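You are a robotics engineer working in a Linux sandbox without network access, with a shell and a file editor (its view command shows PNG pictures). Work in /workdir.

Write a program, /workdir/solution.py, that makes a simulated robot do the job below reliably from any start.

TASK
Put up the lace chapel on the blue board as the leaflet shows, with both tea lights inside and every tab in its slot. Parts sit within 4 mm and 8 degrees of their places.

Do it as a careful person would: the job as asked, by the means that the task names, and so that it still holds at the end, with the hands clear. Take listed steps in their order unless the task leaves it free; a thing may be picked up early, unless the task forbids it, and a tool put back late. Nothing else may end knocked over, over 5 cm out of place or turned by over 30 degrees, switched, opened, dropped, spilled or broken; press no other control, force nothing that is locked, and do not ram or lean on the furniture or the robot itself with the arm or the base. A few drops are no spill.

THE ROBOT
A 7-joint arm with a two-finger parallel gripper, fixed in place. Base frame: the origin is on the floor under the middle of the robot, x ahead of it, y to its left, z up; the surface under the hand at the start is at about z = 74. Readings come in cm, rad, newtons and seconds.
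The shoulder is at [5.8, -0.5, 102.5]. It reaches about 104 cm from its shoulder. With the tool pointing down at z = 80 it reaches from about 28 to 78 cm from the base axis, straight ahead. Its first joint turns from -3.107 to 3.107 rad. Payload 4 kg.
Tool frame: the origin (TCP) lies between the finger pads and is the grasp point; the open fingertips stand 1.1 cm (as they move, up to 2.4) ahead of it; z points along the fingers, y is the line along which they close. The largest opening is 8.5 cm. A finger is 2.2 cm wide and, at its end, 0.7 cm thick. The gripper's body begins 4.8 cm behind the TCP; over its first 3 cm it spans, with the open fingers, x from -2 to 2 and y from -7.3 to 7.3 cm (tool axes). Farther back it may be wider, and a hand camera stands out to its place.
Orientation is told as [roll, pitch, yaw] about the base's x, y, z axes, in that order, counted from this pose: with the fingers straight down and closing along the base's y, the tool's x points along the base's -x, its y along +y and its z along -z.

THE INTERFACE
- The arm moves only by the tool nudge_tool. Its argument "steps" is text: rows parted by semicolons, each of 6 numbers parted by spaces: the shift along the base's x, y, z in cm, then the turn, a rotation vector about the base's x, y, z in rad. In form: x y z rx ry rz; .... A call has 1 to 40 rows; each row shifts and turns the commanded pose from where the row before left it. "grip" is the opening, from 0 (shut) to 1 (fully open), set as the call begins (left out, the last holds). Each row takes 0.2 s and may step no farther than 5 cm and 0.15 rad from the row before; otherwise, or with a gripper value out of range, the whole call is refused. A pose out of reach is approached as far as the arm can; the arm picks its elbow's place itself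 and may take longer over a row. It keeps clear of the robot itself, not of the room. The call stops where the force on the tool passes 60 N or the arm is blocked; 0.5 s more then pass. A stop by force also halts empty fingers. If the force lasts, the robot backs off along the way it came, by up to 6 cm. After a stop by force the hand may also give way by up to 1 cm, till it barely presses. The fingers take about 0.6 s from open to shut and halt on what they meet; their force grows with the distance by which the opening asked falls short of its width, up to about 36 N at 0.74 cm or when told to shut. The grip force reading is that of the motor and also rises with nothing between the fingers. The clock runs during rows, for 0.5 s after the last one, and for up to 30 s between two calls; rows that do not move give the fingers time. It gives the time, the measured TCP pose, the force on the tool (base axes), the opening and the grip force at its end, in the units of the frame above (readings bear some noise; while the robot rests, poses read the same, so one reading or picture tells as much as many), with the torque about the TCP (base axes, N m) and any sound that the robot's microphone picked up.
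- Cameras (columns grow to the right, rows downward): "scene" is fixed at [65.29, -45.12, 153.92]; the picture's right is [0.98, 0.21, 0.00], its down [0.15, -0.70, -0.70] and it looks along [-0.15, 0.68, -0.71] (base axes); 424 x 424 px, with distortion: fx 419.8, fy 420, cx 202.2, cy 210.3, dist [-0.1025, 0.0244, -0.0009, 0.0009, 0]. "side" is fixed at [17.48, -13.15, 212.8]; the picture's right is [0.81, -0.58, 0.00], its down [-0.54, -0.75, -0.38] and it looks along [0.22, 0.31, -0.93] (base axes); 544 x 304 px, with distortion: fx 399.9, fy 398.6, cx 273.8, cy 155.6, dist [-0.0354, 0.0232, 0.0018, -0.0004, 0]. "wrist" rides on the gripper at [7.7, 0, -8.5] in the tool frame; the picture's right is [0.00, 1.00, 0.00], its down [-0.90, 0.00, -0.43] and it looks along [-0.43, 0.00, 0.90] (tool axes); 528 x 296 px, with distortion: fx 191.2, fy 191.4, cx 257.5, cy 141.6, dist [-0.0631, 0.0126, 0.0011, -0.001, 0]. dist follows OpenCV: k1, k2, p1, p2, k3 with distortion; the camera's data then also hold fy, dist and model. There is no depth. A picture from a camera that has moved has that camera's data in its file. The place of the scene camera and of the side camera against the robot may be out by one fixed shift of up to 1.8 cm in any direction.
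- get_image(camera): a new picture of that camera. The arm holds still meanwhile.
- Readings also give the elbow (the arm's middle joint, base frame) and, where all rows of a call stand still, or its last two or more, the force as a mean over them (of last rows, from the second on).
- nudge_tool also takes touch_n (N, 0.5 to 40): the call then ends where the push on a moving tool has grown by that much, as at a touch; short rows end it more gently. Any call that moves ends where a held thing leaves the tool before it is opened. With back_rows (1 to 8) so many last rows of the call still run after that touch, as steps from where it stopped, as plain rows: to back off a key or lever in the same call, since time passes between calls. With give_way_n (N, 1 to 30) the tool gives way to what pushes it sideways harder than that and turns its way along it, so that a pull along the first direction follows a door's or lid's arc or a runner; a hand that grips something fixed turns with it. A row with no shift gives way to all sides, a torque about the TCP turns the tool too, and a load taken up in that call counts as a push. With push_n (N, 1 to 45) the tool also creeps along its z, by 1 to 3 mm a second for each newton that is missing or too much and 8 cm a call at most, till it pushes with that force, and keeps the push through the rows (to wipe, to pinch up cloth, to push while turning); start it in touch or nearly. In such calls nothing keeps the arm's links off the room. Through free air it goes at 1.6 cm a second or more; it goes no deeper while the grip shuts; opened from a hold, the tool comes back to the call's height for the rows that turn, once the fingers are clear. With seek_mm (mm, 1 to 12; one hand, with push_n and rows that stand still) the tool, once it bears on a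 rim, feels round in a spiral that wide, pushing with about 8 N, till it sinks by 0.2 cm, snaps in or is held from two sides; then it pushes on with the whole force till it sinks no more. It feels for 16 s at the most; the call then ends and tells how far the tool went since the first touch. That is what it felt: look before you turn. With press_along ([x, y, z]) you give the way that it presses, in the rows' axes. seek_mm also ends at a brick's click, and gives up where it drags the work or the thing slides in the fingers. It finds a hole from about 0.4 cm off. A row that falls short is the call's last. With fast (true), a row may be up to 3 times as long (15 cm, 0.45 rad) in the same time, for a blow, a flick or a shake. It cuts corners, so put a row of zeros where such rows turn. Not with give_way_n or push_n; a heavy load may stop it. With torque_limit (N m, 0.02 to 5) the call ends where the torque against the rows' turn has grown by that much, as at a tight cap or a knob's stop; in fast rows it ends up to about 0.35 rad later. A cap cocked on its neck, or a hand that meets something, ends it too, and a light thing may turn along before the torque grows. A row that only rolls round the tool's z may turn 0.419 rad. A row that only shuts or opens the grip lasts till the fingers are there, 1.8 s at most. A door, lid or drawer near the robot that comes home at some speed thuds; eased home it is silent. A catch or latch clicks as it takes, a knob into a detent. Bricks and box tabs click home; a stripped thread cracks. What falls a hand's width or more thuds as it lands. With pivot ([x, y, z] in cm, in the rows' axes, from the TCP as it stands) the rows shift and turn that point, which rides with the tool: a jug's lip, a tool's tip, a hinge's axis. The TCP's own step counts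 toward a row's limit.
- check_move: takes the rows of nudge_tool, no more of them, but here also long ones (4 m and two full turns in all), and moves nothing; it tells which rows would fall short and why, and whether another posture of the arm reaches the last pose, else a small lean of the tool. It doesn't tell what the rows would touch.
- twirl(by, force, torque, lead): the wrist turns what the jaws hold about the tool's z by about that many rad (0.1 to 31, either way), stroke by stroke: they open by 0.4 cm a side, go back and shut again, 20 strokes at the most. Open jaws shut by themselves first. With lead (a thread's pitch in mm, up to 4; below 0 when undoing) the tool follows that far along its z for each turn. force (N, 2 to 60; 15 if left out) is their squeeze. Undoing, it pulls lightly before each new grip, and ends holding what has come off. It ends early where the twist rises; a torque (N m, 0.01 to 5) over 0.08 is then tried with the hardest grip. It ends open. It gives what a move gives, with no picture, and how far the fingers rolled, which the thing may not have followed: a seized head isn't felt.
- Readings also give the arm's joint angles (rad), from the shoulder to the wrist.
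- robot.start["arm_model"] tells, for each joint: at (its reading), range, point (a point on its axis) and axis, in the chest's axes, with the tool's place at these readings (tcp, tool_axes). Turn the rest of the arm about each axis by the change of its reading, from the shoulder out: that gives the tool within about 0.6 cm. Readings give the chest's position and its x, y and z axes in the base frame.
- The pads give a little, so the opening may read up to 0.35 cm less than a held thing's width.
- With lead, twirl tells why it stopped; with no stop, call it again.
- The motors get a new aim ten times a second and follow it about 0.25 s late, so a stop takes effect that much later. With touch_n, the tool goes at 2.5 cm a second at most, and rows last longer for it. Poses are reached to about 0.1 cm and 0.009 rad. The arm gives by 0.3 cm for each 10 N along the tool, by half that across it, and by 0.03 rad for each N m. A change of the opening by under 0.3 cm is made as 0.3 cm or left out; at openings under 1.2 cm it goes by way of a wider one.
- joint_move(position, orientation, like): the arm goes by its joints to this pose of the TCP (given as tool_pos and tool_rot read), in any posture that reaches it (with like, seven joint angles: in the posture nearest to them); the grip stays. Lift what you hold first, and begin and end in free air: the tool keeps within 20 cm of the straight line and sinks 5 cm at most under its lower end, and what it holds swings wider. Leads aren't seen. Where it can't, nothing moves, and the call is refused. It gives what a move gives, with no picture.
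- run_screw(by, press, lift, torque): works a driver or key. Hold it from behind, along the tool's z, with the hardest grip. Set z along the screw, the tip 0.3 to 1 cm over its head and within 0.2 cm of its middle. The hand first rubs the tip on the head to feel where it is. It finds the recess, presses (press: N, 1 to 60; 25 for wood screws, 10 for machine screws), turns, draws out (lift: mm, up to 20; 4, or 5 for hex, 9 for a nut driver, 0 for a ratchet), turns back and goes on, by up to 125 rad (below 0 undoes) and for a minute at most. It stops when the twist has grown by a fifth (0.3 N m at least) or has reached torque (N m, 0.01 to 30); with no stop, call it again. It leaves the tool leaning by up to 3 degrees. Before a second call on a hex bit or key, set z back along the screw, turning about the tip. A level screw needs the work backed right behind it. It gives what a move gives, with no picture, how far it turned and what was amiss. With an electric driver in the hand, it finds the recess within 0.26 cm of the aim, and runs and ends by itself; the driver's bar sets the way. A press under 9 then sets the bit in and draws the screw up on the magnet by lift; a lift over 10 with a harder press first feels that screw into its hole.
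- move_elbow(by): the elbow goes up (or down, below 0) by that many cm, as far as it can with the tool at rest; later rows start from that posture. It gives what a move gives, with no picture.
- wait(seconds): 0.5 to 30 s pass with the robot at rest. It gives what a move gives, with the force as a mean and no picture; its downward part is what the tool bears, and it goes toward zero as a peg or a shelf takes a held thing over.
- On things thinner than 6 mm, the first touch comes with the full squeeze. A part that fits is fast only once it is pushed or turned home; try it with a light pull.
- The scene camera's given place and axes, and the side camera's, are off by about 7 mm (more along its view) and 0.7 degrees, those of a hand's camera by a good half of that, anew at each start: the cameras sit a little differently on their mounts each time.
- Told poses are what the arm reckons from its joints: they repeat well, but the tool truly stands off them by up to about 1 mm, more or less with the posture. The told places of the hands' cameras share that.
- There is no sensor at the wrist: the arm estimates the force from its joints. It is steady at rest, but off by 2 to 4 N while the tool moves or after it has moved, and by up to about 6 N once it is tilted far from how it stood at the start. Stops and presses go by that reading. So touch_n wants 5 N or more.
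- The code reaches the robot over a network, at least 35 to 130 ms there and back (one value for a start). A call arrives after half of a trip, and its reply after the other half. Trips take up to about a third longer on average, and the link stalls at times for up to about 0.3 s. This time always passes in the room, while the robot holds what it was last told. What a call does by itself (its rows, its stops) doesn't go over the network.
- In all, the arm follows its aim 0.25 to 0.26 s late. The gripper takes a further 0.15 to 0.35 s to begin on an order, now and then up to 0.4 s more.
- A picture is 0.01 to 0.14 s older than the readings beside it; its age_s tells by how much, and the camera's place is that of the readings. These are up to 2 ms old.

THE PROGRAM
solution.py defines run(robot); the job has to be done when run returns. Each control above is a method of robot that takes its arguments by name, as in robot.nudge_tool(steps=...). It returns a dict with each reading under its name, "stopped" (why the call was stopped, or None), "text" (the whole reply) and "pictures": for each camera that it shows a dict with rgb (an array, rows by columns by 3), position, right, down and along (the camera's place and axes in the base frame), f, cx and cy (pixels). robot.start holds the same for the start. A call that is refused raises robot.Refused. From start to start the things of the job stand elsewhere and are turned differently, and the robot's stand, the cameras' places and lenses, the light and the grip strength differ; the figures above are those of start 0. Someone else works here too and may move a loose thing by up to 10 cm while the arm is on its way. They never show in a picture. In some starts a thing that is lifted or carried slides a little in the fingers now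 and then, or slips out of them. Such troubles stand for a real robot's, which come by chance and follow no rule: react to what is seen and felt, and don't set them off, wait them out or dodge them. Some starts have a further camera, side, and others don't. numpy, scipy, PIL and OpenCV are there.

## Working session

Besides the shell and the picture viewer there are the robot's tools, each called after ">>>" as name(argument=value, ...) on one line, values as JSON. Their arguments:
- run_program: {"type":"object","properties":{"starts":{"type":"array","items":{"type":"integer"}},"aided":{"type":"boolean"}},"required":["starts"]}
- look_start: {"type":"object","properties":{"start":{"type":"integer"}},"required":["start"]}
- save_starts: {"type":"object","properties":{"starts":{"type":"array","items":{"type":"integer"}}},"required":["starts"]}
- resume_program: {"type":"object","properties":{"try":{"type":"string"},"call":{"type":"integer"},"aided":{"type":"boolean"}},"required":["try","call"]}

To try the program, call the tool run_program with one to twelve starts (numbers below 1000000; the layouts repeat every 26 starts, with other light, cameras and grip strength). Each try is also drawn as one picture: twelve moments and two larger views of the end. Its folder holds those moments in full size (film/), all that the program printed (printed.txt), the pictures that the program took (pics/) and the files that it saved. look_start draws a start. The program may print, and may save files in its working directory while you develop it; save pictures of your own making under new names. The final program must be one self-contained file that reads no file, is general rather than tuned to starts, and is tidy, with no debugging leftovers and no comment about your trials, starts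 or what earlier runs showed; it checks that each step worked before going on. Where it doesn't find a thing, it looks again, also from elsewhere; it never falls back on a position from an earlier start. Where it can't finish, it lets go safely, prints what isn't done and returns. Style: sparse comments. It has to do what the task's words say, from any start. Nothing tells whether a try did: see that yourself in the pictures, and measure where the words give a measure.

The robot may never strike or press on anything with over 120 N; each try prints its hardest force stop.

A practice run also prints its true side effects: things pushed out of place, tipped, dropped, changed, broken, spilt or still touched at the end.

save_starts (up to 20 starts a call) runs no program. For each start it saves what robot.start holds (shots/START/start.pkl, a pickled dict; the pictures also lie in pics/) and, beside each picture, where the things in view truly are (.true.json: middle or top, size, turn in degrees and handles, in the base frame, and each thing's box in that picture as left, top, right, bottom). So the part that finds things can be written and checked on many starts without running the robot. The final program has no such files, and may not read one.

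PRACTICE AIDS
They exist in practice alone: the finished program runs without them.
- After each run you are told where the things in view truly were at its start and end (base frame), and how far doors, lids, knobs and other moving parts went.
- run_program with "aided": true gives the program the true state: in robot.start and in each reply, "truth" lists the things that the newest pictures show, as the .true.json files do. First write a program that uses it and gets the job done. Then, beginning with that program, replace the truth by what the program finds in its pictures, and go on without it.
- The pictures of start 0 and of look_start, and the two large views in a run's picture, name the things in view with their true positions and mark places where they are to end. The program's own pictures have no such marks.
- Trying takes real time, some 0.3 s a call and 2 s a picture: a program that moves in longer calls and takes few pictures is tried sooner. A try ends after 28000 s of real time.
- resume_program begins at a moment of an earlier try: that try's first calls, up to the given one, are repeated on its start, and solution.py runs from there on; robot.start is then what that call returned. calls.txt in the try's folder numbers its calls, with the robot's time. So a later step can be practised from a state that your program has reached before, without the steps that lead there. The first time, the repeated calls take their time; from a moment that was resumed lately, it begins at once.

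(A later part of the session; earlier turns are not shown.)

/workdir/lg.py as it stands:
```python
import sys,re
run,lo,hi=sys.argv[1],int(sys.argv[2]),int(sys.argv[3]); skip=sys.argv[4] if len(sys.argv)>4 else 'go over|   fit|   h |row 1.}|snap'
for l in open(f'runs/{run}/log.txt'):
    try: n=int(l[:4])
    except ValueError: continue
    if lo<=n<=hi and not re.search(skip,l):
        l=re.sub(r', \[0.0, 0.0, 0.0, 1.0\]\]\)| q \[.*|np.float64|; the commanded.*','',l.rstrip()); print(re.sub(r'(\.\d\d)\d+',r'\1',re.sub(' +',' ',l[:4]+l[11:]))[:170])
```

>>> run_program(starts=[303,366,357,347,330,389,300,392,323,375,326,324])

```text
start 303: the program ran to its end; ended at 875 s after 650 calls; force stops 0; side effects: none; picture: runs/032_start303/film.png
truly, at the start (base frame, cm): blue slotted board middle [52.6, 32.6, 75.1], turned -45.0 degrees; lace fence middle [25.2, 36.6, 76.8], turned -42.0 degrees; lace fence middle [27.7, 39.4, 76.8], turned -42.0 degrees; lace fence middle [30.3, 42.3, 76.8], turned -42.0 degrees; lace fence middle [32.8, 45.1, 76.8], turned -42.0 degrees; tall lace wall middle [35.4, 48.0, 81.1], turned -42.0 degrees; tall lace wall middle [37.9, 50.9, 81.1], turned -42.0 degrees; tall lace wall middle [40.4, 53.7, 81.1], turned -42.0 degrees; tall lace wall middle [43.0, 56.6, 81.1], turned -42.0 degrees; lace fir middle [65.9, 1.7, 79.2], turned -37.0 degrees; lace fir middle [68.2, 4.7, 79.2], turned -37.0 degrees; lace fir middle [70.5, 7.8, 79.2], turned -37.0 degrees; long lace wall middle [72.8, 10.8, 77.9], turned -37.0 degrees; long lace wall middle [75.1, 13.8, 77.9], turned -37.0 degrees; lace gable middle [77.3, 16.9, 79.9], turned -37.0 degrees; lace gable middle [79.6, 19.9, 79.9], turned -37.0 degrees
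truly, at the end (base frame, cm): blue slotted board middle [52.8, 32.7, 75.1], turned -45.0 degrees; lace fence middle [44.5, 32.2, 76.8], turned 135.0 degrees; lace fence middle [39.9, 36.8, 76.8], turned -45.0 degrees; lace fence middle [52.3, 24.4, 76.8], turned 135.0 degrees; lace fence middle [56.9, 19.8, 76.8], turned 135.0 degrees; tall lace wall middle [51.8, 37.5, 81.1], turned -135.0 degrees; tall lace wall middle [48.1, 37.6, 81.1], turned 135.0 degrees; tall lace wall middle [48.1, 41.4, 81.1], turned -135.0 degrees; tall lace wall middle [51.8, 41.4, 81.1], turned 135.0 degrees; lace fir middle [46.4, 45.4, 79.2], turned 135.0 degrees; lace fir middle [61.9, 22.8, 79.2], turned -45.0 degrees; lace fir middle [66.1, 27.1, 79.2], turned -45.0 degrees; long lace wall middle [54.9, 29.4, 77.9], turned -45.0 degrees; long lace wall middle [60.1, 34.4, 77.9], turned -45.0 degrees; lace gable middle [61.4, 28.0, 79.9], turned 45.0 degrees; lace gable middle [53.6, 35.8, 79.9], turned 45.0 degrees
The chapel is up.

start 366: the program ran to its end; ended at 1105 s after 803 calls; force stops 0; side effects: none; picture: runs/032_start366/film.png
truly, at the start (base frame, cm): blue slotted board middle [61.3, 10.5, 75.1], turned -123.0 degrees; lace fence middle [30.3, 21.8, 76.8], turned -45.0 degrees; lace fence middle [33.0, 24.5, 76.8], turned -45.0 degrees; lace fence middle [35.7, 27.2, 76.8], turned -45.0 degrees; lace fence middle [38.4, 29.9, 76.8], turned -45.0 degrees; tall lace wall middle [41.2, 32.7, 81.1], turned -45.0 degrees; tall lace wall middle [43.9, 35.4, 81.1], turned -45.0 degrees; tall lace wall middle [46.5, 38.1, 81.1], turned -45.0 degrees; tall lace wall middle [49.2, 40.7, 81.1], turned -45.0 degrees; lace fir middle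 [65.6, -16.3, 79.2], turned -50.0 degrees; lace fir middle [68.5, -13.8, 79.2], turned -50.0 degrees; lace fir middle [71.4, -11.4, 79.2], turned -50.0 degrees; long lace wall middle [74.3, -8.9, 77.9], turned -50.0 degrees; long lace wall middle [77.2, -6.5, 77.9], turned -50.0 degrees; lace gable middle [80.1, -4.0, 79.9], turned -50.0 degrees; lace gable middle [83.0, -1.6, 79.9], turned -50.0 degrees
truly, at the end (base frame, cm): blue slotted board middle [61.1, 10.6, 75.1], turned -121.0 degrees; lace fence middle [58.6, 18.6, 76.8], turned -121.0 degrees; lace fence middle [61.8, 24.0, 76.8], turned 59.0 degrees; lace fence middle [49.6, 3.4, 76.8], turned 59.0 degrees; lace fence middle [52.9, 8.9, 76.8], turned 59.0 degrees; tall lace wall middle [65.5, 12.7, 81.1], turned -31.0 degrees; tall lace wall middle [64.7, 16.3, 81.1], turned 59.0 degrees; tall lace wall middle [69.2, 13.6, 81.1], turned 59.0 degrees; tall lace wall middle [68.3, 17.3, 81.1], turned -31.0 degrees; lace fir middle [58.9, -3.8, 79.2], turned 59.0 degrees; lace fir middle [71.8, 19.8, 79.2], turned 59.0 degrees; lace fir middle [53.8, -0.7, 79.2], turned 59.0 degrees; long lace wall middle [58.4, 7.7, 77.9], turned 59.0 degrees; long lace wall middle [64.6, 4.0, 77.9], turned 59.0 degrees; lace gable middle [58.7, 1.1, 79.9], turned -31.0 degrees; lace gable middle [64.3, 10.5, 79.9], turned -31.0 degrees
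The chapel is up.

start 357: the program ran to its end; ended at 1122 s after 821 calls; force stops 0; side effects: none; picture: runs/032_start357/film.png
truly, at the start (base frame, cm): blue slotted board middle [59.0, 30.8, 75.1], turned -23.0 degrees; lace fence middle [27.3, 32.5, 76.8], turned -44.0 degrees; lace fence middle [29.9, 35.2, 76.8], turned -44.0 degrees; lace fence middle [32.5, 38.0, 76.8], turned -44.0 degrees; lace fence middle [35.2, 40.7, 76.8], turned -44.0 degrees; tall lace wall middle [37.9, 43.6, 81.1], turned -44.0 degrees; tall lace wall middle [40.5, 46.3, 81.1], turned -44.0 degrees; tall lace wall middle [43.2, 49.0, 81.1], turned -44.0 degrees; tall lace wall middle [45.8, 51.8, 81.1], turned -44.0 degrees; lace fir middle [64.7, -1.0, 79.2], turned -49.0 degrees; lace fir middle [67.6, 1.5, 79.2], turned -49.0 degrees; lace fir middle [70.5, 4.0, 79.2], turned -49.0 degrees; long lace wall middle [73.4, 6.5, 77.9], turned -49.0 degrees; long lace wall middle [76.3, 9.0, 77.9], turned -49.0 degrees; lace gable middle [79.1, 11.4, 79.9], turned -49.0 degrees; lace gable middle [82.0, 13.9, 79.9], turned -49.0 degrees
truly, at the end (base frame, cm): blue slotted board middle [58.9, 30.8, 75.1], turned -23.0 degrees; lace fence middle [51.3, 27.3, 76.8], turned 157.0 degrees; lace fence middle [61.5, 22.9, 76.8], turned 156.0 degrees; lace fence middle [67.4, 20.4, 76.8], turned 156.0 degrees; lace fence middle [45.4, 29.9, 76.8], turned 157.0 degrees; tall lace wall middle [56.2, 35.0, 81.1], turned -113.0 degrees; tall lace wall middle [52.7, 33.6, 81.1], turned 157.0 degrees; tall lace wall middle [51.2, 37.1, 81.1], turned -114.0 degrees; tall lace wall middle [54.8, 38.6, 81.1], turned 157.0 degrees; lace fir middle [48.4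, 40.3, 79.2], turned 156.0 degrees; lace fir middle [71.0, 25.0, 79.2], turned -23.0 degrees; lace fir middle [73.4, 30.5, 79.2], turned -24.0 degrees; long lace wall middle [62.1, 28.5, 77.9], turned -23.0 degrees; long lace wall middle [65.0, 35.1, 77.9], turned -23.0 degrees; lace gable middle [58.5, 34.0, 79.9], turned 67.0 degrees; lace gable middle [68.6, 29.6, 79.9], turned 67.0 degrees
The chapel is up.

start 347: the program ran to its end; ended at 848 s after 645 calls; force stops 0; side effects: none; picture: runs/032_start347/film.png
truly, at the start (base frame, cm): blue slotted board middle [43.4, -23.8, 75.1], turned 176.0 degrees; lace fence middle [38.0, -6.7, 76.8], turned -83.0 degrees; lace fence middle [41.8, -6.2, 76.8], turned -83.0 degrees; lace fence middle [45.6, -5.8, 76.8], turned -83.0 degrees; lace fence middle [49.3, -5.3, 76.8], turned -83.0 degrees; tall lace wall middle [53.2, -4.9, 81.1], turned -83.0 degrees; tall lace wall middle [57.0, -4.4, 81.1], turned -83.0 degrees; tall lace wall middle [60.8, -4.0, 81.1], turned -83.0 degrees; tall lace wall middle [64.6, -3.5, 81.1], turned -83.0 degrees; lace fir middle [33.8, -51.5, 79.2], turned -102.0 degrees; lace fir middle [37.5, -52.2, 79.2], turned -102.0 degrees; lace fir middle [41.2, -53.0, 79.2], turned -102.0 degrees; long lace wall middle [45.0, -53.8, 77.9], turned -102.0 degrees; long lace wall middle [48.7, -54.6, 77.9], turned -102.0 degrees; lace gable middle [52.4, -55.3, 79.9], turned -102.0 degrees; lace gable middle [56.1, -56.1, 79.9], turned -102.0 degrees
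truly, at the end (base frame, cm): blue slotted board middle [43.4, -23.6, 75.1], turned 176.0 degrees; lace fence middle [49.4, -17.8, 76.8], turned 176.0 degrees; lace fence middle [31.9, -16.5, 76.8], turned -4.0 degrees; lace fence middle [38.3, -17.0, 76.8], turned -4.0 degrees; lace fence middle [55.8, -18.3, 76.8], turned -4.0 degrees; tall lace wall middle [47.2, -26.7, 81.1], turned -94.0 degrees; tall lace wall middle [50.2, -24.2, 81.1], turned -4.0 degrees; tall lace wall middle [52.6, -27.1, 81.1], turned -94.0 degrees; tall lace wall middle [49.8, -29.6, 81.1], turned -4.0 degrees; lace fir middle [29.6, -28.1, 79.2], turned -4.0 degrees; lace fir middle [56.4, -29.1, 79.2], turned -4.0 degrees; lace fir middle [30.1, -22.1, 79.2], turned -4.0 degrees; long lace wall middle [39.1, -29.7, 77.9], turned -4.0 degrees; long lace wall middle [39.5, -22.5, 77.9], turned -4.0 degrees; lace gable middle [44.8, -26.5, 79.9], turned -94.0 degrees; lace gable middle [33.8, -25.7, 79.9], turned 86.0 degrees
The chapel is up.

start 330: the program ran to its end; ended at 1144 s after 802 calls; force stops 0; side effects: none; picture: runs/032_start330/film.png
truly, at the start (base frame, cm): blue slotted board middle [52.7, 30.1, 75.1], turned -40.0 degrees; lace fence middle [28.8, 39.0, 76.8], turned -44.0 degrees; lace fence middle [31.4, 41.7, 76.8], turned -44.0 degrees; lace fence middle [34.1, 44.4, 76.8], turned -44.0 degrees; lace fence middle [36.7, 47.1, 76.8], turned -44.0 degrees; tall lace wall middle [39.5, 49.9, 81.1], turned -44.0 degrees; tall lace wall middle [42.1, 52.7, 81.1], turned -44.0 degrees; tall lace wall middle [44.8, 55.4, 81.1], turned -44.0 degrees; tall lace wall middle [47.4, 58.1, 81.1], turned -44.0 degrees; lace fir middle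 [70.1, 3.8, 79.2], turned -37.0 degrees; lace fir middle [72.4, 6.8, 79.2], turned -37.0 degrees; lace fir middle [74.6, 9.9, 79.2], turned -37.0 degrees; long lace wall middle [76.9, 12.9, 77.9], turned -37.0 degrees; long lace wall middle [79.2, 16.0, 77.9], turned -37.0 degrees; lace gable middle [81.5, 19.0, 79.9], turned -37.0 degrees; lace gable middle [83.8, 22.1, 79.9], turned -37.0 degrees
truly, at the end (base frame, cm): blue slotted board middle [52.7, 30.2, 75.1], turned -40.0 degrees; lace fence middle [44.4, 29.0, 76.8], turned 141.0 degrees; lace fence middle [39.5, 33.1, 76.8], turned -40.0 degrees; lace fence middle [53.1, 21.9, 76.8], turned 140.0 degrees; lace fence middle [58.0, 17.8, 76.8], turned 140.0 degrees; tall lace wall middle [51.3, 35.0, 81.1], turned -129.0 degrees; tall lace wall middle [47.2, 38.5, 81.1], turned -130.0 degrees; tall lace wall middle [51.0, 38.8, 81.1], turned 140.0 degrees; tall lace wall middle [47.6, 34.7, 81.1], turned -40.0 degrees; lace fir middle [45.3, 42.2, 79.2], turned 140.0 degrees; lace fir middle [66.5, 25.9, 79.2], turned -40.0 degrees; lace fir middle [62.7, 21.3, 79.2], turned -39.0 degrees; long lace wall middle [55.2, 27.1, 77.9], turned -40.0 degrees; long lace wall middle [59.8, 32.7, 77.9], turned -40.0 degrees; lace gable middle [53.3, 33.4, 79.9], turned 50.0 degrees; lace gable middle [61.8, 26.4, 79.9], turned 50.0 degrees
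The chapel is up.

start 389: the program ran to its end; ended at 825 s after 616 calls; force stops 0; side effects: none; picture: runs/032_start389/film.png
truly, at the start (base frame, cm): blue slotted board middle [60.0, 23.2, 75.1], turned -125.0 degrees; lace fence middle [35.1, 29.7, 76.8], turned -45.0 degrees; lace fence middle [37.8, 32.4, 76.8], turned -45.0 degrees; lace fence middle [40.5, 35.0, 76.8], turned -45.0 degrees; lace fence middle [43.2, 37.7, 76.8], turned -45.0 degrees; tall lace wall middle [46.0, 40.5, 81.1], turned -45.0 degrees; tall lace wall middle [48.7, 43.2, 81.1], turned -45.0 degrees; tall lace wall middle [51.4, 45.8, 81.1], turned -45.0 degrees; tall lace wall middle [54.1, 48.5, 81.1], turned -45.0 degrees; lace fir middle [67.2, -6.2, 79.2], turned -44.0 degrees; lace fir middle [69.8, -3.4, 79.2], turned -44.0 degrees; lace fir middle [72.5, -0.7, 79.2], turned -44.0 degrees; long lace wall middle [75.1, 2.0, 77.9], turned -44.0 degrees; long lace wall middle [77.7, 4.8, 77.9], turned -44.0 degrees; lace gable middle [80.4, 7.5, 79.9], turned -44.0 degrees; lace gable middle [83.0, 10.3, 79.9], turned -44.0 degrees
truly, at the end (base frame, cm): blue slotted board middle [59.7, 23.3, 75.1], turned -125.0 degrees; lace fence middle [57.9, 31.4, 76.8], turned 55.0 degrees; lace fence middle [61.5, 36.6, 76.8], turned -125.0 degrees; lace fence middle [51.4, 22.2, 76.8], turned -125.0 degrees; lace fence middle [47.8, 17.0, 76.8], turned 55.0 degrees; tall lace wall middle [68.1, 25.7, 81.1], turned -125.0 degrees; tall lace wall middle [64.3, 25.0, 81.1], turned 145.0 degrees; tall lace wall middle [63.7, 28.7, 81.1], turned -125.0 degrees; tall lace wall middle [67.4, 29.4, 81.1], turned 145.0 degrees; lace fir middle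 [71.1, 31.7, 79.2], turned -125.0 degrees; lace fir middle [56.6, 9.1, 79.2], turned 55.0 degrees; lace fir middle [51.6, 12.5, 79.2], turned 55.0 degrees; long lace wall middle [62.8, 16.4, 77.9], turned 55.0 degrees; long lace wall middle [56.9, 20.6, 77.9], turned 55.0 degrees; lace gable middle [62.9, 23.0, 79.9], turned -35.0 degrees; lace gable middle [56.7, 14.0, 79.9], turned 145.0 degrees
The chapel is up.

start 300: the program ran to its end; ended at 1159 s after 814 calls; force stops 0; side effects: none; picture: runs/032_start300/film.png
truly, at the start (base frame, cm): blue slotted board middle [47.7, -35.3, 75.1], turned 5.0 degrees; lace fence middle [32.9, -6.8, 76.8], turned -116.0 degrees; lace fence middle [36.3, -8.5, 76.8], turned -116.0 degrees; lace fence middle [39.7, -10.1, 76.8], turned -116.0 degrees; lace fence middle [43.2, -11.7, 76.8], turned -116.0 degrees; tall lace wall middle [46.7, -13.4, 81.1], turned -116.0 degrees; tall lace wall middle [50.1, -15.1, 81.1], turned -116.0 degrees; tall lace wall middle [53.6, -16.7, 81.1], turned -116.0 degrees; tall lace wall middle [57.0, -18.4, 81.1], turned -116.0 degrees; lace fir middle [37.5, -53.8, 79.2], turned -96.0 degrees; lace fir middle [41.3, -54.2, 79.2], turned -96.0 degrees; lace fir middle [45.0, -54.6, 79.2], turned -96.0 degrees; long lace wall middle [48.8, -55.0, 77.9], turned -96.0 degrees; long lace wall middle [52.6, -55.4, 77.9], turned -96.0 degrees; lace gable middle [56.4, -55.8, 79.9], turned -96.0 degrees; lace gable middle [60.2, -56.2, 79.9], turned -96.0 degrees
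truly, at the end (base frame, cm): blue slotted board middle [47.6, -35.2, 75.1], turned 5.0 degrees; lace fence middle [42.5, -41.9, 76.8], turned 5.0 degrees; lace fence middle [60.0, -40.4, 76.8], turned -175.0 degrees; lace fence middle [53.7, -40.9, 76.8], turned -175.0 degrees; lace fence middle [36.1, -42.5, 76.8], turned -175.0 degrees; tall lace wall middle [43.3, -32.8, 81.1], turned 95.0 degrees; tall lace wall middle [37.9, -33.3, 81.1], turned 95.0 degrees; tall lace wall middle [40.8, -35.6, 81.1], turned -175.0 degrees; tall lace wall middle [40.4, -30.4, 81.1], turned -175.0 degrees; lace fir middle [33.8, -31.9, 79.2], turned -175.0 degrees; lace fir middle [60.4, -28.6, 79.2], turned 5.0 degrees; lace fir middle [60.9, -34.6, 79.2], turned 5.0 degrees; long lace wall middle [51.5, -35.7, 77.9], turned 5.0 degrees; long lace wall middle [50.9, -28.5, 77.9], turned 5.0 degrees; lace gable middle [56.7, -31.6, 79.9], turned -85.0 degrees; lace gable middle [45.6, -32.6, 79.9], turned -85.0 degrees
The chapel is up.

start 392: the program ran to its end; ended at 1044 s after 754 calls; force stops 0; side effects: none; picture: runs/032_start392/film.png
truly, at the start (base frame, cm): blue slotted board middle [61.3, 10.5, 75.1], turned -123.0 degrees; lace fence middle [30.3, 21.8, 76.8], turned -45.0 degrees; lace fence middle [33.0, 24.5, 76.8], turned -45.0 degrees; lace fence middle [35.7, 27.2, 76.8], turned -45.0 degrees; lace fence middle [38.4, 29.9, 76.8], turned -45.0 degrees; tall lace wall middle [41.2, 32.7, 81.1], turned -45.0 degrees; tall lace wall middle [43.9, 35.4, 81.1], turned -45.0 degrees; tall lace wall middle [46.5, 38.1, 81.1], turned -45.0 degrees; tall lace wall middle [49.2, 40.7, 81.1], turned -45.0 degrees; lace fir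 middle [65.6, -16.3, 79.2], turned -50.0 degrees; lace fir middle [68.5, -13.8, 79.2], turned -50.0 degrees; lace fir middle [71.4, -11.4, 79.2], turned -50.0 degrees; long lace wall middle [74.3, -8.9, 77.9], turned -50.0 degrees; long lace wall middle [77.2, -6.5, 77.9], turned -50.0 degrees; lace gable middle [80.1, -4.0, 79.9], turned -50.0 degrees; lace gable middle [83.0, -1.6, 79.9], turned -50.0 degrees
truly, at the end (base frame, cm): blue slotted board middle [61.0, 11.0, 75.1], turned -121.0 degrees; lace fence middle [58.6, 18.9, 76.8], turned -121.0 degrees; lace fence middle [61.9, 24.4, 76.8], turned 59.0 degrees; lace fence middle [52.8, 9.4, 76.8], turned 59.0 degrees; lace fence middle [49.5, 3.9, 76.8], turned 59.0 degrees; tall lace wall middle [65.5, 13.1, 81.1], turned -31.0 degrees; tall lace wall middle [64.5, 16.7, 81.1], turned 59.0 degrees; tall lace wall middle [68.2, 17.6, 81.1], turned -31.0 degrees; tall lace wall middle [69.2, 13.9, 81.1], turned 59.0 degrees; lace fir middle [58.8, -3.3, 79.2], turned 59.0 degrees; lace fir middle [71.8, 20.1, 79.2], turned 59.0 degrees; lace fir middle [53.6, -0.3, 79.2], turned 59.0 degrees; long lace wall middle [58.3, 8.1, 77.9], turned 59.0 degrees; long lace wall middle [64.5, 4.3, 77.9], turned 59.0 degrees; lace gable middle [58.5, 1.5, 79.9], turned -31.0 degrees; lace gable middle [64.2, 10.9, 79.9], turned -31.0 degrees
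The chapel is up.

start 323: the program ran to its end; ended at 1091 s after 821 calls; force stops 0; side effects: none; picture: runs/032_start323/film.png
truly, at the start (base frame, cm): blue slotted board middle [63.2, 21.0, 75.1], turned 52.0 degrees; lace fence middle [37.4, 27.6, 76.8], turned -53.0 degrees; lace fence middle [40.4, 29.9, 76.8], turned -53.0 degrees; lace fence middle [43.5, 32.1, 76.8], turned -53.0 degrees; lace fence middle [46.5, 34.4, 76.8], turned -53.0 degrees; tall lace wall middle [49.7, 36.8, 81.1], turned -53.0 degrees; tall lace wall middle [52.7, 39.0, 81.1], turned -53.0 degrees; tall lace wall middle [55.8, 41.3, 81.1], turned -53.0 degrees; tall lace wall middle [58.8, 43.6, 81.1], turned -53.0 degrees; lace fir middle [66.1, -3.1, 79.2], turned -47.0 degrees; lace fir middle [68.9, -0.5, 79.2], turned -47.0 degrees; lace fir middle [71.7, 2.1, 79.2], turned -47.0 degrees; long lace wall middle [74.5, 4.7, 77.9], turned -47.0 degrees; long lace wall middle [77.3, 7.3, 77.9], turned -47.0 degrees; lace gable middle [80.1, 9.8, 79.9], turned -47.0 degrees; lace gable middle [82.8, 12.4, 79.9], turned -47.0 degrees
truly, at the end (base frame, cm): blue slotted board middle [63.1, 21.0, 75.1], turned 52.0 degrees; lace fence middle [64.5, 12.8, 76.8], turned -128.0 degrees; lace fence middle [71.4, 21.6, 76.8], turned -128.0 degrees; lace fence middle [60.6, 7.7, 76.8], turned -127.0 degrees; lace fence middle [75.3, 26.6, 76.8], turned -128.0 degrees; tall lace wall middle [58.8, 15.6, 81.1], turned -128.0 degrees; tall lace wall middle [58.3, 19.5, 81.1], turned 142.0 degrees; tall lace wall middle [55.0, 15.2, 81.1], turned 142.0 degrees; tall lace wall middle [54.6, 19.0, 81.1], turned -128.0 degrees; lace fir middle [51.3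, 13.1, 79.2], turned -128.0 degrees; lace fir middle [66.9, 35.0, 79.2], turned 52.0 degrees; lace fir middle [71.6, 31.2, 79.2], turned 52.0 degrees; long lace wall middle [66.0, 23.5, 77.9], turned 52.0 degrees; long lace wall middle [60.4, 28.0, 77.9], turned 52.0 degrees; lace gable middle [59.8, 21.5, 79.9], turned -38.0 degrees; lace gable middle [66.6, 30.2, 79.9], turned -38.0 degrees
The chapel is up.

start 375: the program ran to its end; ended at 865 s after 591 calls; force stops 0; side effects: none; picture: runs/032_start375/film.png
truly, at the start (base frame, cm): blue slotted board middle [63.2, 21.0, 75.1], turned 52.0 degrees; lace fence middle [37.4, 27.6, 76.8], turned -53.0 degrees; lace fence middle [40.4, 29.9, 76.8], turned -53.0 degrees; lace fence middle [43.5, 32.1, 76.8], turned -53.0 degrees; lace fence middle [46.5, 34.4, 76.8], turned -53.0 degrees; tall lace wall middle [49.7, 36.8, 81.1], turned -53.0 degrees; tall lace wall middle [52.7, 39.0, 81.1], turned -53.0 degrees; tall lace wall middle [55.8, 41.3, 81.1], turned -53.0 degrees; tall lace wall middle [58.8, 43.6, 81.1], turned -53.0 degrees; lace fir middle [66.1, -3.1, 79.2], turned -47.0 degrees; lace fir middle [68.9, -0.5, 79.2], turned -47.0 degrees; lace fir middle [71.7, 2.1, 79.2], turned -47.0 degrees; long lace wall middle [74.5, 4.7, 77.9], turned -47.0 degrees; long lace wall middle [77.3, 7.3, 77.9], turned -47.0 degrees; lace gable middle [80.1, 9.8, 79.9], turned -47.0 degrees; lace gable middle [82.8, 12.4, 79.9], turned -47.0 degrees
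truly, at the end (base frame, cm): blue slotted board middle [63.1, 21.0, 75.1], turned 52.0 degrees; lace fence middle [64.6, 12.8, 76.8], turned -128.0 degrees; lace fence middle [71.5, 21.7, 76.8], turned -128.0 degrees; lace fence middle [60.7, 7.7, 76.8], turned -128.0 degrees; lace fence middle [75.4, 26.7, 76.8], turned -128.0 degrees; tall lace wall middle [58.4, 19.4, 81.1], turned 142.0 degrees; tall lace wall middle [58.8, 15.7, 81.1], turned -128.0 degrees; tall lace wall middle [55.0, 15.3, 81.2], turned 142.0 degrees; tall lace wall middle [54.7, 19.1, 81.1], turned -128.0 degrees; lace fir middle [51.4, 13.2, 79.2], turned -128.0 degrees; lace fir middle [67.0, 34.9, 79.2], turned 52.0 degrees; lace fir middle [71.7, 31.4, 79.2], turned 52.0 degrees; long lace wall middle [60.4, 28.0, 77.9], turned 52.0 degrees; long lace wall middle [66.1, 23.6, 77.9], turned 52.0 degrees; lace gable middle [66.6, 30.2, 79.9], turned -38.0 degrees; lace gable middle [59.9, 21.5, 79.9], turned -37.0 degrees
The chapel is up.

start 326: the program ran to its end; ended at 987 s after 778 calls; force stops 0; side effects: none; picture: runs/032_start326/film.png
truly, at the start (base frame, cm): blue slotted board middle [47.7, -35.3, 75.1], turned 5.0 degrees; lace fence middle [32.9, -6.8, 76.8], turned -116.0 degrees; lace fence middle [36.3, -8.5, 76.8], turned -116.0 degrees; lace fence middle [39.7, -10.1, 76.8], turned -116.0 degrees; lace fence middle [43.2, -11.7, 76.8], turned -116.0 degrees; tall lace wall middle [46.7, -13.4, 81.1], turned -116.0 degrees; tall lace wall middle [50.1, -15.1, 81.1], turned -116.0 degrees; tall lace wall middle [53.6, -16.7, 81.1], turned -116.0 degrees; tall lace wall middle [57.0, -18.4, 81.1], turned -116.0 degrees; lace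 fir middle [37.5, -53.8, 79.2], turned -96.0 degrees; lace fir middle [41.3, -54.2, 79.2], turned -96.0 degrees; lace fir middle [45.0, -54.6, 79.2], turned -96.0 degrees; long lace wall middle [48.8, -55.0, 77.9], turned -96.0 degrees; long lace wall middle [52.6, -55.4, 77.9], turned -96.0 degrees; lace gable middle [56.4, -55.8, 79.9], turned -96.0 degrees; lace gable middle [60.2, -56.2, 79.9], turned -96.0 degrees
truly, at the end (base frame, cm): blue slotted board middle [47.6, -35.3, 75.1], turned 5.0 degrees; lace fence middle [42.7, -42.1, 76.8], turned 5.0 degrees; lace fence middle [53.7, -41.0, 76.8], turned -175.0 degrees; lace fence middle [60.1, -40.4, 76.8], turned -175.0 degrees; lace fence middle [36.3, -42.6, 76.8], turned -175.0 degrees; tall lace wall middle [43.3, -32.9, 81.1], turned 95.0 degrees; tall lace wall middle [37.9, -33.5, 81.1], turned 96.0 degrees; tall lace wall middle [40.9, -35.9, 81.1], turned -174.0 degrees; tall lace wall middle [40.3, -30.5, 81.1], turned -175.0 degrees; lace fir middle [33.9, -32.1, 79.2], turned -175.0 degrees; lace fir middle [60.4, -28.6, 79.2], turned 5.0 degrees; lace fir middle [61.0, -34.6, 79.2], turned 5.0 degrees; long lace wall middle [50.9, -28.6, 77.9], turned 5.0 degrees; long lace wall middle [51.5, -35.8, 77.9], turned 5.0 degrees; lace gable middle [56.7, -31.7, 79.9], turned -85.0 degrees; lace gable middle [45.8, -32.7, 79.9], turned 95.0 degrees
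The chapel is up.

start 324: the program ran to its end; ended at 883 s after 597 calls; force stops 0; side effects: none; picture: runs/032_start324/film.png
truly, at the start (base frame, cm): blue slotted board middle [57.8, 20.2, 75.1], turned -47.0 degrees; lace fence middle [32.1, 27.1, 76.8], turned -47.0 degrees; lace fence middle [34.9, 29.7, 76.8], turned -47.0 degrees; lace fence middle [37.7, 32.3, 76.8], turned -47.0 degrees; lace fence middle [40.4, 34.9, 76.8], turned -47.0 degrees; tall lace wall middle [43.3, 37.6, 81.1], turned -47.0 degrees; tall lace wall middle [46.1, 40.2, 81.1], turned -47.0 degrees; tall lace wall middle [48.9, 42.8, 81.1], turned -47.0 degrees; tall lace wall middle [51.6, 45.4, 81.1], turned -47.0 degrees; lace fir middle [64.1, -11.3, 79.2], turned -50.0 degrees; lace fir middle [67.0, -8.9, 79.2], turned -50.0 degrees; lace fir middle [69.9, -6.5, 79.2], turned -50.0 degrees; long lace wall middle [72.8, -4.0, 77.9], turned -50.0 degrees; long lace wall middle [75.7, -1.6, 77.9], turned -50.0 degrees; lace gable middle [78.7, 0.8, 79.9], turned -50.0 degrees; lace gable middle [81.6, 3.3, 79.9], turned -50.0 degrees
truly, at the end (base frame, cm): blue slotted board middle [57.8, 20.2, 75.1], turned -47.0 degrees; lace fence middle [49.5, 20.1, 76.8], turned 133.0 degrees; lace fence middle [45.1, 24.9, 76.8], turned -47.0 degrees; lace fence middle [57.1, 11.9, 76.8], turned 133.0 degrees; lace fence middle [61.4, 7.2, 76.8], turned 133.0 degrees; tall lace wall middle [57.1, 25.2, 81.1], turned -137.0 degrees; tall lace wall middle [53.3, 25.2, 81.1], turned 133.0 degrees; tall lace wall middle [53.4, 29.2, 81.1], turned -137.0 degrees; tall lace wall middle [57.1, 28.9, 81.1], turned 133.0 degrees; lace fir middle [52.0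, 33.1, 79.2], turned 133.0 degrees; lace fir middle [66.6, 10.1, 79.2], turned -47.0 degrees; lace fir middle [71.0, 14.1, 79.2], turned -47.0 degrees; long lace wall middle [59.8, 16.9, 77.9], turned -47.0 degrees; long lace wall middle [65.1, 21.7, 77.9], turned -47.0 degrees; lace gable middle [66.3, 15.3, 79.9], turned 43.0 degrees; lace gable middle [58.7, 23.3, 79.9], turned 43.0 degrees
The chapel is up.
```

```bash
cd /workdir; ls runs/032_start303 runs/032_start303/film; python3 rs.py '032_*' | cut -c1-170 | head -90; for d in runs/032_*; do echo $d $(grep CHECK $d/log.txt | tail -2 | cut -c13-); done
```

```text
runs/032_start303:
calls.pkl
calls.txt
film
film.png
log.txt
pics
printed.txt
solution.py
states.pkl

runs/032_start303/film:
00_0s.png
01_44s.png
02_76s.png
03_119s.png
04_172s.png
05_213s.png
06_291s.png
07_360s.png
08_498s.png
09_686s.png
10_761s.png
11_875s.png
# 032_start300
96 gable: t14 !232 gable does not go into its slo! [260 ga 1.27 12° z1.4] R2:face>board g0.24 t1 [304 ga 1.69 0° z0.6]
304 gable: !313 part left tool! [332 ga 1.22 35° z1.6] R4:face>board g0.24 t1 [375 ga 1.81 0° z0.6]
608 fence: !617 part left tool! [640 fe 1.74 3° z0.3]
# 032_start303
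# 032_start323
93 gable: t14 !225 gable does not go into its slo! [251 ga 1.50 13° z1.4] R2:face>board g0.25 t1 [294 ga 1.75 0° z0.6]
348 long wall: t6
# 032_start324
# 032_start326
298 tall wall: t6
524 fence: t9
# 032_start330
72 tea light: !76 tea light was moved!
76 tea light: MOVED !78 tea light was moved!
130 gable: t8
530 fence: !540 part left tool! [559 fe 1.49 88° z1.8] R29:pinch5.8>deck g5.8 [600 fe 1.81 88° z1.9] R13:scoop>board g0.25 t1 [644 fe 1.65 0° z0.7]
# 032_start347
544 fir: t5
# 032_start357
126 gable: t14 !267 gable does not go into its slo! [294 ga 1.36 11° z1.3] R1:face>board g0.24 t3 [362 ga 1.69 0° z0.6]
# 032_start366
71 tea light: [113 te 1.62 5° z1.8]
212 long wall: t5
674 fir: t1 [729 sp 0.37 102° z4.0] [761 sp 1.69 13° z1.2] R0:pinch1.45>board g1.48 [799 sp 2.01 0° z11.9]
# 032_start375
# 032_start389
# 032_start392
71 tea light: [113 te 1.89 0° z1.8]
587 fir: t6
657 fir: t1 [712 sp 1.65 38° z12.4] R5:pinch1.45>board g1.48 [751 sp 1.89 3° z11.9]
runs/032_start300 CHECK roof [-0.12 0.04 0. ] [ 0. 0. -0.] CHECK spire [0.07 0.06 0. ] [ 0. 0. -0.2]
runs/032_start303 CHECK roof [0.06 0.1 0. ] [ 0. 0. -0.5] CHECK spire [0.02 0.1 0. ] [0. 0. 0.2]
runs/032_start323 CHECK roof [-0.04 0.05 0. ] [0. 0. 0.3] CHECK spire [0.04 0.06 0. ] [ 0. 0. -0.1]
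runs/032_start324 CHECK roof [0.1 0.09 0. ] [ 0. 0. -0.1] CHECK spire [-0.02 0.02 0. ] [0. 0. 0.1]
runs/032_start326 CHECK roof [-0.11 -0.06 0. ] [ 0. 0. -0.1] CHECK spire [-0.02 -0.02 0. ] [ 0. 0. -0.6]
runs/032_start330 CHECK roof [-0.05 0.12 0. ] [ 0. 0. -0.4] CHECK spire [-0.06 0.14 0. ] [ 0. 0. -0.3]
runs/032_start347 CHECK roof [0.03 0. 0. ] [0. 0. 0.] CHECK spire [-0.01 0.11 0. ] [0. 0. 0.2]
runs/032_start357 CHECK roof [-0.07 -0.03 0. ] [ 0. 0. -0.7] CHECK spire [-0.04 -0.03 0. ] [ 0. 0. -0.3]
runs/032_start366 CHECK roof [0.07 0.08 0. ] [ 0. 0. -0.1] CHECK spire [-0.02 0.01 0.1 ] [1. 0.3 0.1]
runs/032_start375 CHECK roof [0.01 0.06 0. ] [ 0. 0. -0.2] CHECK spire [0. 0.12 0. ] [0. 0. 0.7]
runs/032_start389 CHECK roof [-0.05 0.12 0. ] [ 0. 0. -0.1] CHECK spire [0.09 0.04 0. ] [0. 0. 0.4]
runs/032_start392 CHECK spire [-0.29 0.01 0.65] [-30.5 -23.4 -11.7] CHECK spire [0.01 0.02 0.07] [-1.9 -1.7 -0. ]
```

```bash
cd /workdir; python3 lg.py 032_start300 96 125 | cut -c1-170 | grep -v "^ *[0-9]* *h " ; echo; python3 lg.py 032_start323 93 120 | cut -c1-170| grep -v "^ *[0-9]* *h "; echo;  python3 lg.py 032_start357 126 150 | cut -c1-170| grep -v "^ *[0-9]* *h "; grep FOUND runs/032_start{300,323,357}/log.txt | grep gable | cut -c1-220
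```

```text
 96 sight board n 181 support 52.0 share 0.98 [ 47.62 -35.3 5.17] moved [-0. 0.04 0. ]
 96 sight tea light n 28 support 12.2 share 0.78 [ 51.18 -32.14 27.67] moved [-0.04 0.08 -0. ]
 96 CHECK tea light [-0.07 0.03 0. ] [ 0. 0. -0.]
 96 plan cost 9.4
 96 == gable [ 60.09 -56.24 84.08] to [-1.6 2.8 90. ] grasp [ 0.6 -0. 8.6] lean 30 cost 2.4
 99 sight wide rack n 25 support 9.0 share 1.00 [ 48.75 -55.06 -5.83] moved [-0. 0. 0.1]
 101 sight wide rack n 23 support 6.0 share 1.00 [ 48.77 -55.06 -5.85] moved [ 0.02 -0. -0.02]
 104 gripped 0.24 [ 0.03 -0.04 0.05 0.00 -0. -0.00] [ 0.5 -0.2 3.2]
 107 sight board n 113 support 47.0 share 0.94 [ 47.65 -35.29 5.13] moved [ 0.03 0.01 -0.04]
 109 sight board n 143 support 58.0 share 0.94 [ 47.63 -35.3 5.11] moved [-0.02 -0.01 -0.02]
 113 TRY gable 0 0 left 1.51
 115 sight board n 138 support 57.0 share 0.95 [ 47.6 -35.3 5.12] moved [-0.04 0.01 0.01]
 124 SLID 0.59

 93 sight board n 163 support 54.0 share 0.98 [63.19 21. 52.65] moved [-0. 0.01 -0.01]
 93 sight tea light n 29 support 13.1 share 0.83 [63.35 25.82 30.16] moved [0.03 0. 0. ]
 93 CHECK tea light [ 0.03 -0.01 0. ] [0. 0. 0.]
 93 plan cost 9.8
 93 == gable [ 82.82 12.5 132.95] to [-1.6 2.8 90. ] grasp [ 0.6 -0. 8.6] lean 30 cost 2.8
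 96 sight wide rack n 26 support 8.0 share 1.00 [74.44 4.69 42.94] moved [-0.05 -0.01 -0.01]
 98 sight wide rack n 39 support 17.0 share 1.00 [74.46 4.69 42.95] moved [ 0.01 -0.01 0.01]
 101 gripped 0.25 [-0.01 0.04 0.00 -0.00 0.00 -0. ] [-0.7 1.5 -0.3]
 104 sight board n 86 support 21.0 share 1.00 [63.2 21.08 52.77] moved [0.07 0.04 0.13]
 106 sight board n 145 support 60.0 share 0.94 [63.15 21.02 52.72] moved [-0.07 -0. -0.05]
 111 TRY gable 0 0 left 1.29
 113 sight board n 140 support 57.0 share 0.94 [63.17 21.01 52.7 ] moved [ 0.01 -0.02 -0.01]

 126 CHECK gable [0. 0. 0.] [ 0. 0. -0.]
 126 plan cost 6.9
 126 == gable [ 79.16 11.55 130.78] to [-1.6 2.8 90. ] grasp [0.4 0. 8.8] lean 23 cost 1.6
 129 sight wide rack n 69 support 23.0 share 1.00 [73.41 6.61 40.74] moved [ 0.02 0.01 -0.04]
 131 sight wide rack n 67 support 23.0 share 1.00 [73.4 6.59 40.75] moved [-0.01 -0.01 0.01]
 134 gripped 0.24 [ 0.02 -0.03 -0.00 -0.00 0.00 -0.00] [-0.2 -1.1 0.5]
 137 sight board n 170 support 62.0 share 0.98 [ 58.86 30.95 -23.26] moved [-0.06 -0.04 0.15]
 139 sight board n 135 support 51.0 share 0.94 [ 58.91 30.89 -23.43] moved [ 0.07 -0.03 -0.17]
 141 !! {'stopped': "stopped in row 12: the force on the tool changed by as much as was asked
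 146 TRY gable 0 0 left 1.96
 148 sight board n 130 support 47.0 share 0.94 [ 58.94 30.94 -23.41] moved [0.01 0.05 0.02]
runs/032_start300/log.txt: 260  335.9 FOUND 1.27 ('gable', [[-0.096, 0.995, 0.018, 60.063], [-0.972, -0.098, 0.215, -56.821], [0.215, 0.004, 0.977, 75.399], [0.0, 0.0, 0.0, 1.0]])
runs/032_start300/log.txt: 304  410.1 FOUND 1.69 ('gable', [[0.088, 0.996, 0.002, 45.776], [-0.996, 0.088, 0.005, -32.645], [0.005, -0.003, 1.0, 74.612], [0.0, 0.0, 0.0, 1.0]])
runs/032_start300/log.txt: 332  468.1 FOUND 1.22 ('gable', [[0.085, -0.819, -0.567, 56.35], [0.996, 0.084, 0.028, -55.672], [0.025, -0.567, 0.823, 75.649], [0.0, 0.0, 0.0, 1.0]])
runs/032_start300/log.txt: 375  541.6 FOUND 1.81 ('gable', [[0.085, 0.996, 0.004, 56.73], [-0.996, 0.085, 0.004, -31.73], [0.003, -0.004, 1.0, 74.634], [0.0, 0.0, 0.0, 1.0]])
runs/032_start323/log.txt: 251  329.3 FOUND 1.50 ('gable', [[-0.654, -0.734, -0.183, 83.22], [0.723, -0.678, 0.133, 12.118], [-0.222, -0.045, 0.974, 75.422], [0.0, 0.0, 0.0, 1.0]])
runs/032_start323/log.txt: 294  406.8 FOUND 1.75 ('gable', [[0.792, 0.61, -0.001, 66.632], [-0.61, 0.792, -0.005, 30.246], [-0.002, 0.005, 1.0, 74.642], [0.0, 0.0, 0.0, 1.0]])
runs/032_start357/log.txt: 294  388.9 FOUND 1.36 ('gable', [[-0.646, -0.753, -0.125, 79.334], [0.739, -0.658, 0.146, 11.326], [-0.192, 0.002, 0.981, 75.286], [0.0, 0.0, 0.0, 1.0]])
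runs/032_start357/log.txt: 362  491.1 FOUND 1.69 ('gable', [[0.395, -0.918, 0.03, 58.517], [0.919, 0.395, -0.008, 34.096], [-0.004, 0.03, 1.0, 74.649], [0.0, 0.0, 0.0, 1.0]])
```

```bash
cd /workdir; for s in 366 392; do grep -E "==|!!|go over|CHECK" runs/032_start$s/log.txt | awk '$1>440' | grep -v "'row 1'" | cut -c1-170 | head -42; echo; done
```

```text
 447  586.3 CHECK roof [0.12 0.08 0.  ] [0. 0. 0.]
 447  586.3 == spire [42.88 16.84 40.41] to [-6.8  2.8  0. ] grasp [-0.1  0.1  9.3] lean 4 cost 0.2
 447  586.3 go over z 92.3 room 4.0 strain -12.1
 457  599.2 go over z 103.1 room 3.7 strain -3.5
 472  615.8 CHECK spire [ 0.08 -0.03  0.  ] [0.  0.  0.3]
 472  615.8 == fence [ 30.35  21.83 134.93] to [ -5.6  -6.2 180. ] grasp [-2.   0.   4.3] lean 23 cost 3.3
 472  615.8 go over z 94.0 room 2.7 strain -4.4
 481  629.9 go over z 92.0 room 3.5 strain -11.8
 501  653.6 CHECK fence [0. 0. 0.] [ 0.  0. -0.]
 501  653.6 == fence [ 38.37  29.81 134.93] to [  5.6  -6.2 180. ] grasp [-0.   0.   4.1] lean 0 cost 0.9
 501  653.6 go over z 92.0 room 3.4 strain -16.4
 509  666.7 go over z 92.0 room 4.0 strain -17.0
 528  690.0 CHECK fence [0. 0. 0.] [0. 0. 0.]
 528  690.0 == fence [ 33.    24.46 134.93] to [-12.   -6.2 180. ] grasp [-0.1  0.   4.1] lean 4 cost 0.4
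 528  690.0 go over z 92.0 room 4.0 strain -11.8
 536  704.0 go over z 92.0 room 4.0 strain -5.9
 555  727.0 CHECK fence [0. 0. 0.] [0. 0. 0.]
 555  727.0 == fence [ 35.67  27.13 135.  ] to [ 12.   -6.2 180. ] grasp [-0.   0.   4.1] lean 0 cost 0.5
 555  727.0 go over z 92.0 room 3.9 strain -5.9
 563  740.3 go over z 92.0 room 4.0 strain -16.2
 579  762.0 CHECK fence [0. 0. 0.] [0. 0. 0.]
 579  762.0 == fir [ 65.61 -16.28 130.16] to [13.4  5.5  0. ] grasp [-0.   0.   7.7] lean 0 cost 0.7
 579  762.0 go over z 92.0 room 3.6 strain -7.2
 587  774.7 go over z 98.0 room 3.5 strain -5.0
 593  784.9 !! {'stopped': "stopped in row 8: the force on the tool changed by as much as was asked; the commanded pose now lies on the row's line, as far along as the to
 625  810.7 CHECK fir [0. 0. 0.] [ 0.  0. -0.]
 625  810.7 == fir [ 68.52 -13.86 130.19] to [-13.4   4.5   0. ] grasp [-1.   0.   9.1] lean 0 cost 4.9
 625  810.7 go over z 92.7 room 4.0 strain -4.1
 633  822.7 go over z 110.0 room 3.9 strain -0.0
 674  864.5 CHECK fir [0. 0. 0.] [ 0.  0. -0.]
 674  864.5 == fir [ 71.4  -11.4  130.05] to [ 13.4  -0.5 180. ] grasp [-0.   0.   7.7] lean 0 cost 0.2
 674  864.5 go over z 102.0 room 4.0 strain -0.0
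 682  880.1 go over z 100.0 room 3.6 strain -0.1
 701  903.1 CHECK fir [ 0. -0.  0.] [ 0.  0. -0.]
 701  903.1 go over z 102.5 room 4.0 strain -11.7
 703  907.3 go over z 93.5 room 4.0 strain -11.7
 705  909.7 go over z 92.0 room 4.0 strain -3.2
 708  921.4 go over z 92.0 room 4.0 strain -4.7
 711  926.1 CHECK roof [0.07 0.08 0.  ] [ 0.   0.  -0.1]
 711  926.1 go over z 106.9 room 4.0 strain -5.7
 713  932.4 go over z 98.7 room 4.0 strain -5.7
 715  935.0 go over z 104.5 room 4.0 strain -1.1

 450  602.7 CHECK spire [ 0.05 -0.09  0.  ] [0.  0.  0.7]
 450  602.7 == fence [ 38.44  29.94 134.96] to [ 12.   -6.2 180. ] grasp [-0.   0.   4.1] lean 0 cost 0.5
 450  602.7 go over z 94.0 room 2.8 strain -4.4
 460  618.7 go over z 92.0 room 4.0 strain -17.3
 479  642.2 CHECK fence [0. 0. 0.] [0. 0. 0.]
 479  642.2 == fence [ 30.37  21.88 135.  ] to [ -5.6  -6.2 180. ] grasp [-2.   0.   4.3] lean 23 cost 3.3
 479  642.2 go over z 92.0 room 4.0 strain -11.1
 487  655.7 go over z 92.0 room 3.4 strain -11.9
 506  678.7 CHECK fence [ 0. -0.  0.] [0. 0. 0.]
 506  678.7 == fence [ 33.06  24.59 135.01] to [-12.   -6.2 180. ] grasp [-0.1  0.   4.1] lean 4 cost 0.4
 506  678.7 go over z 92.0 room 3.5 strain -11.9
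 514  692.0 go over z 92.0 room 3.8 strain -6.1
 533  715.9 CHECK fence [0. 0. 0.] [ 0.  0. -0.]
 533  715.9 == fence [ 35.77  27.26 135.05] to [  5.6  -6.2 180. ] grasp [-0.   0.   4.1] lean 0 cost 0.9
 533  715.9 go over z 92.0 room 3.9 strain -6.1
 541  729.6 go over z 92.0 room 4.0 strain -16.5
 560  753.9 CHECK fence [0. 0. 0.] [0. 0. 0.]
 560  753.9 == fir [ 65.59 -16.25 130.22] to [13.4  5.5  0. ] grasp [-0.   0.   7.7] lean 0 cost 0.7
 560  753.9 go over z 92.0 room 3.2 strain -7.2
 568  769.3 go over z 98.0 room 3.5 strain -5.1
 587  793.0 CHECK fir [0. 0. 0.] [0. 0. 0.]
 587  793.0 == fir [ 68.5  -13.8  130.21] to [-13.4   4.5   0. ] grasp [-1.   0.   9.1] lean 0 cost 4.9
 587  793.0 go over z 92.7 room 4.0 strain -4.1
 595  806.1 go over z 110.0 room 3.7 strain -0.0
 657  866.0 CHECK fir [0. 0. 0.] [ 0.  0. -0.]
 657  866.0 == fir [ 71.41 -11.4  130.39] to [ 13.4  -0.5 180. ] grasp [-0.   0.   7.7] lean 0 cost 0.2
 657  866.0 go over z 102.0 room 4.0 strain -0.0
 665  879.9 go over z 100.0 room 3.7 strain -0.1
 684  903.0 CHECK fir [0. 0. 0.] [0. 0. 0.]
 684  903.0 go over z 102.5 room 4.0 strain -11.7
 686  907.2 go over z 93.5 room 4.0 strain -11.7
 688  909.6 go over z 92.0 room 4.0 strain -3.0
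 691  921.0 go over z 92.0 room 4.0 strain -4.6
 694  925.7 CHECK roof [-0.01  0.08  0.  ] [ 0.   0.  -0.1]
 694  925.7 go over z 106.9 room 4.0 strain -5.8
 696  932.1 go over z 98.7 room 4.0 strain -5.8
 698  934.5 go over z 104.5 room 4.0 strain -1.1
 700  937.5 go over z 100.8 room 4.0 strain -1.1
 702  940.3 go over z 101.5 room 4.0 strain -3.7
 704  943.7 go over z 95.6 room 4.0 strain -13.7
 707  948.3 go over z 95.5 room 4.0 strain -4.0
 709  950.4 go over z 94.0 room 4.0 strain -4.0
```

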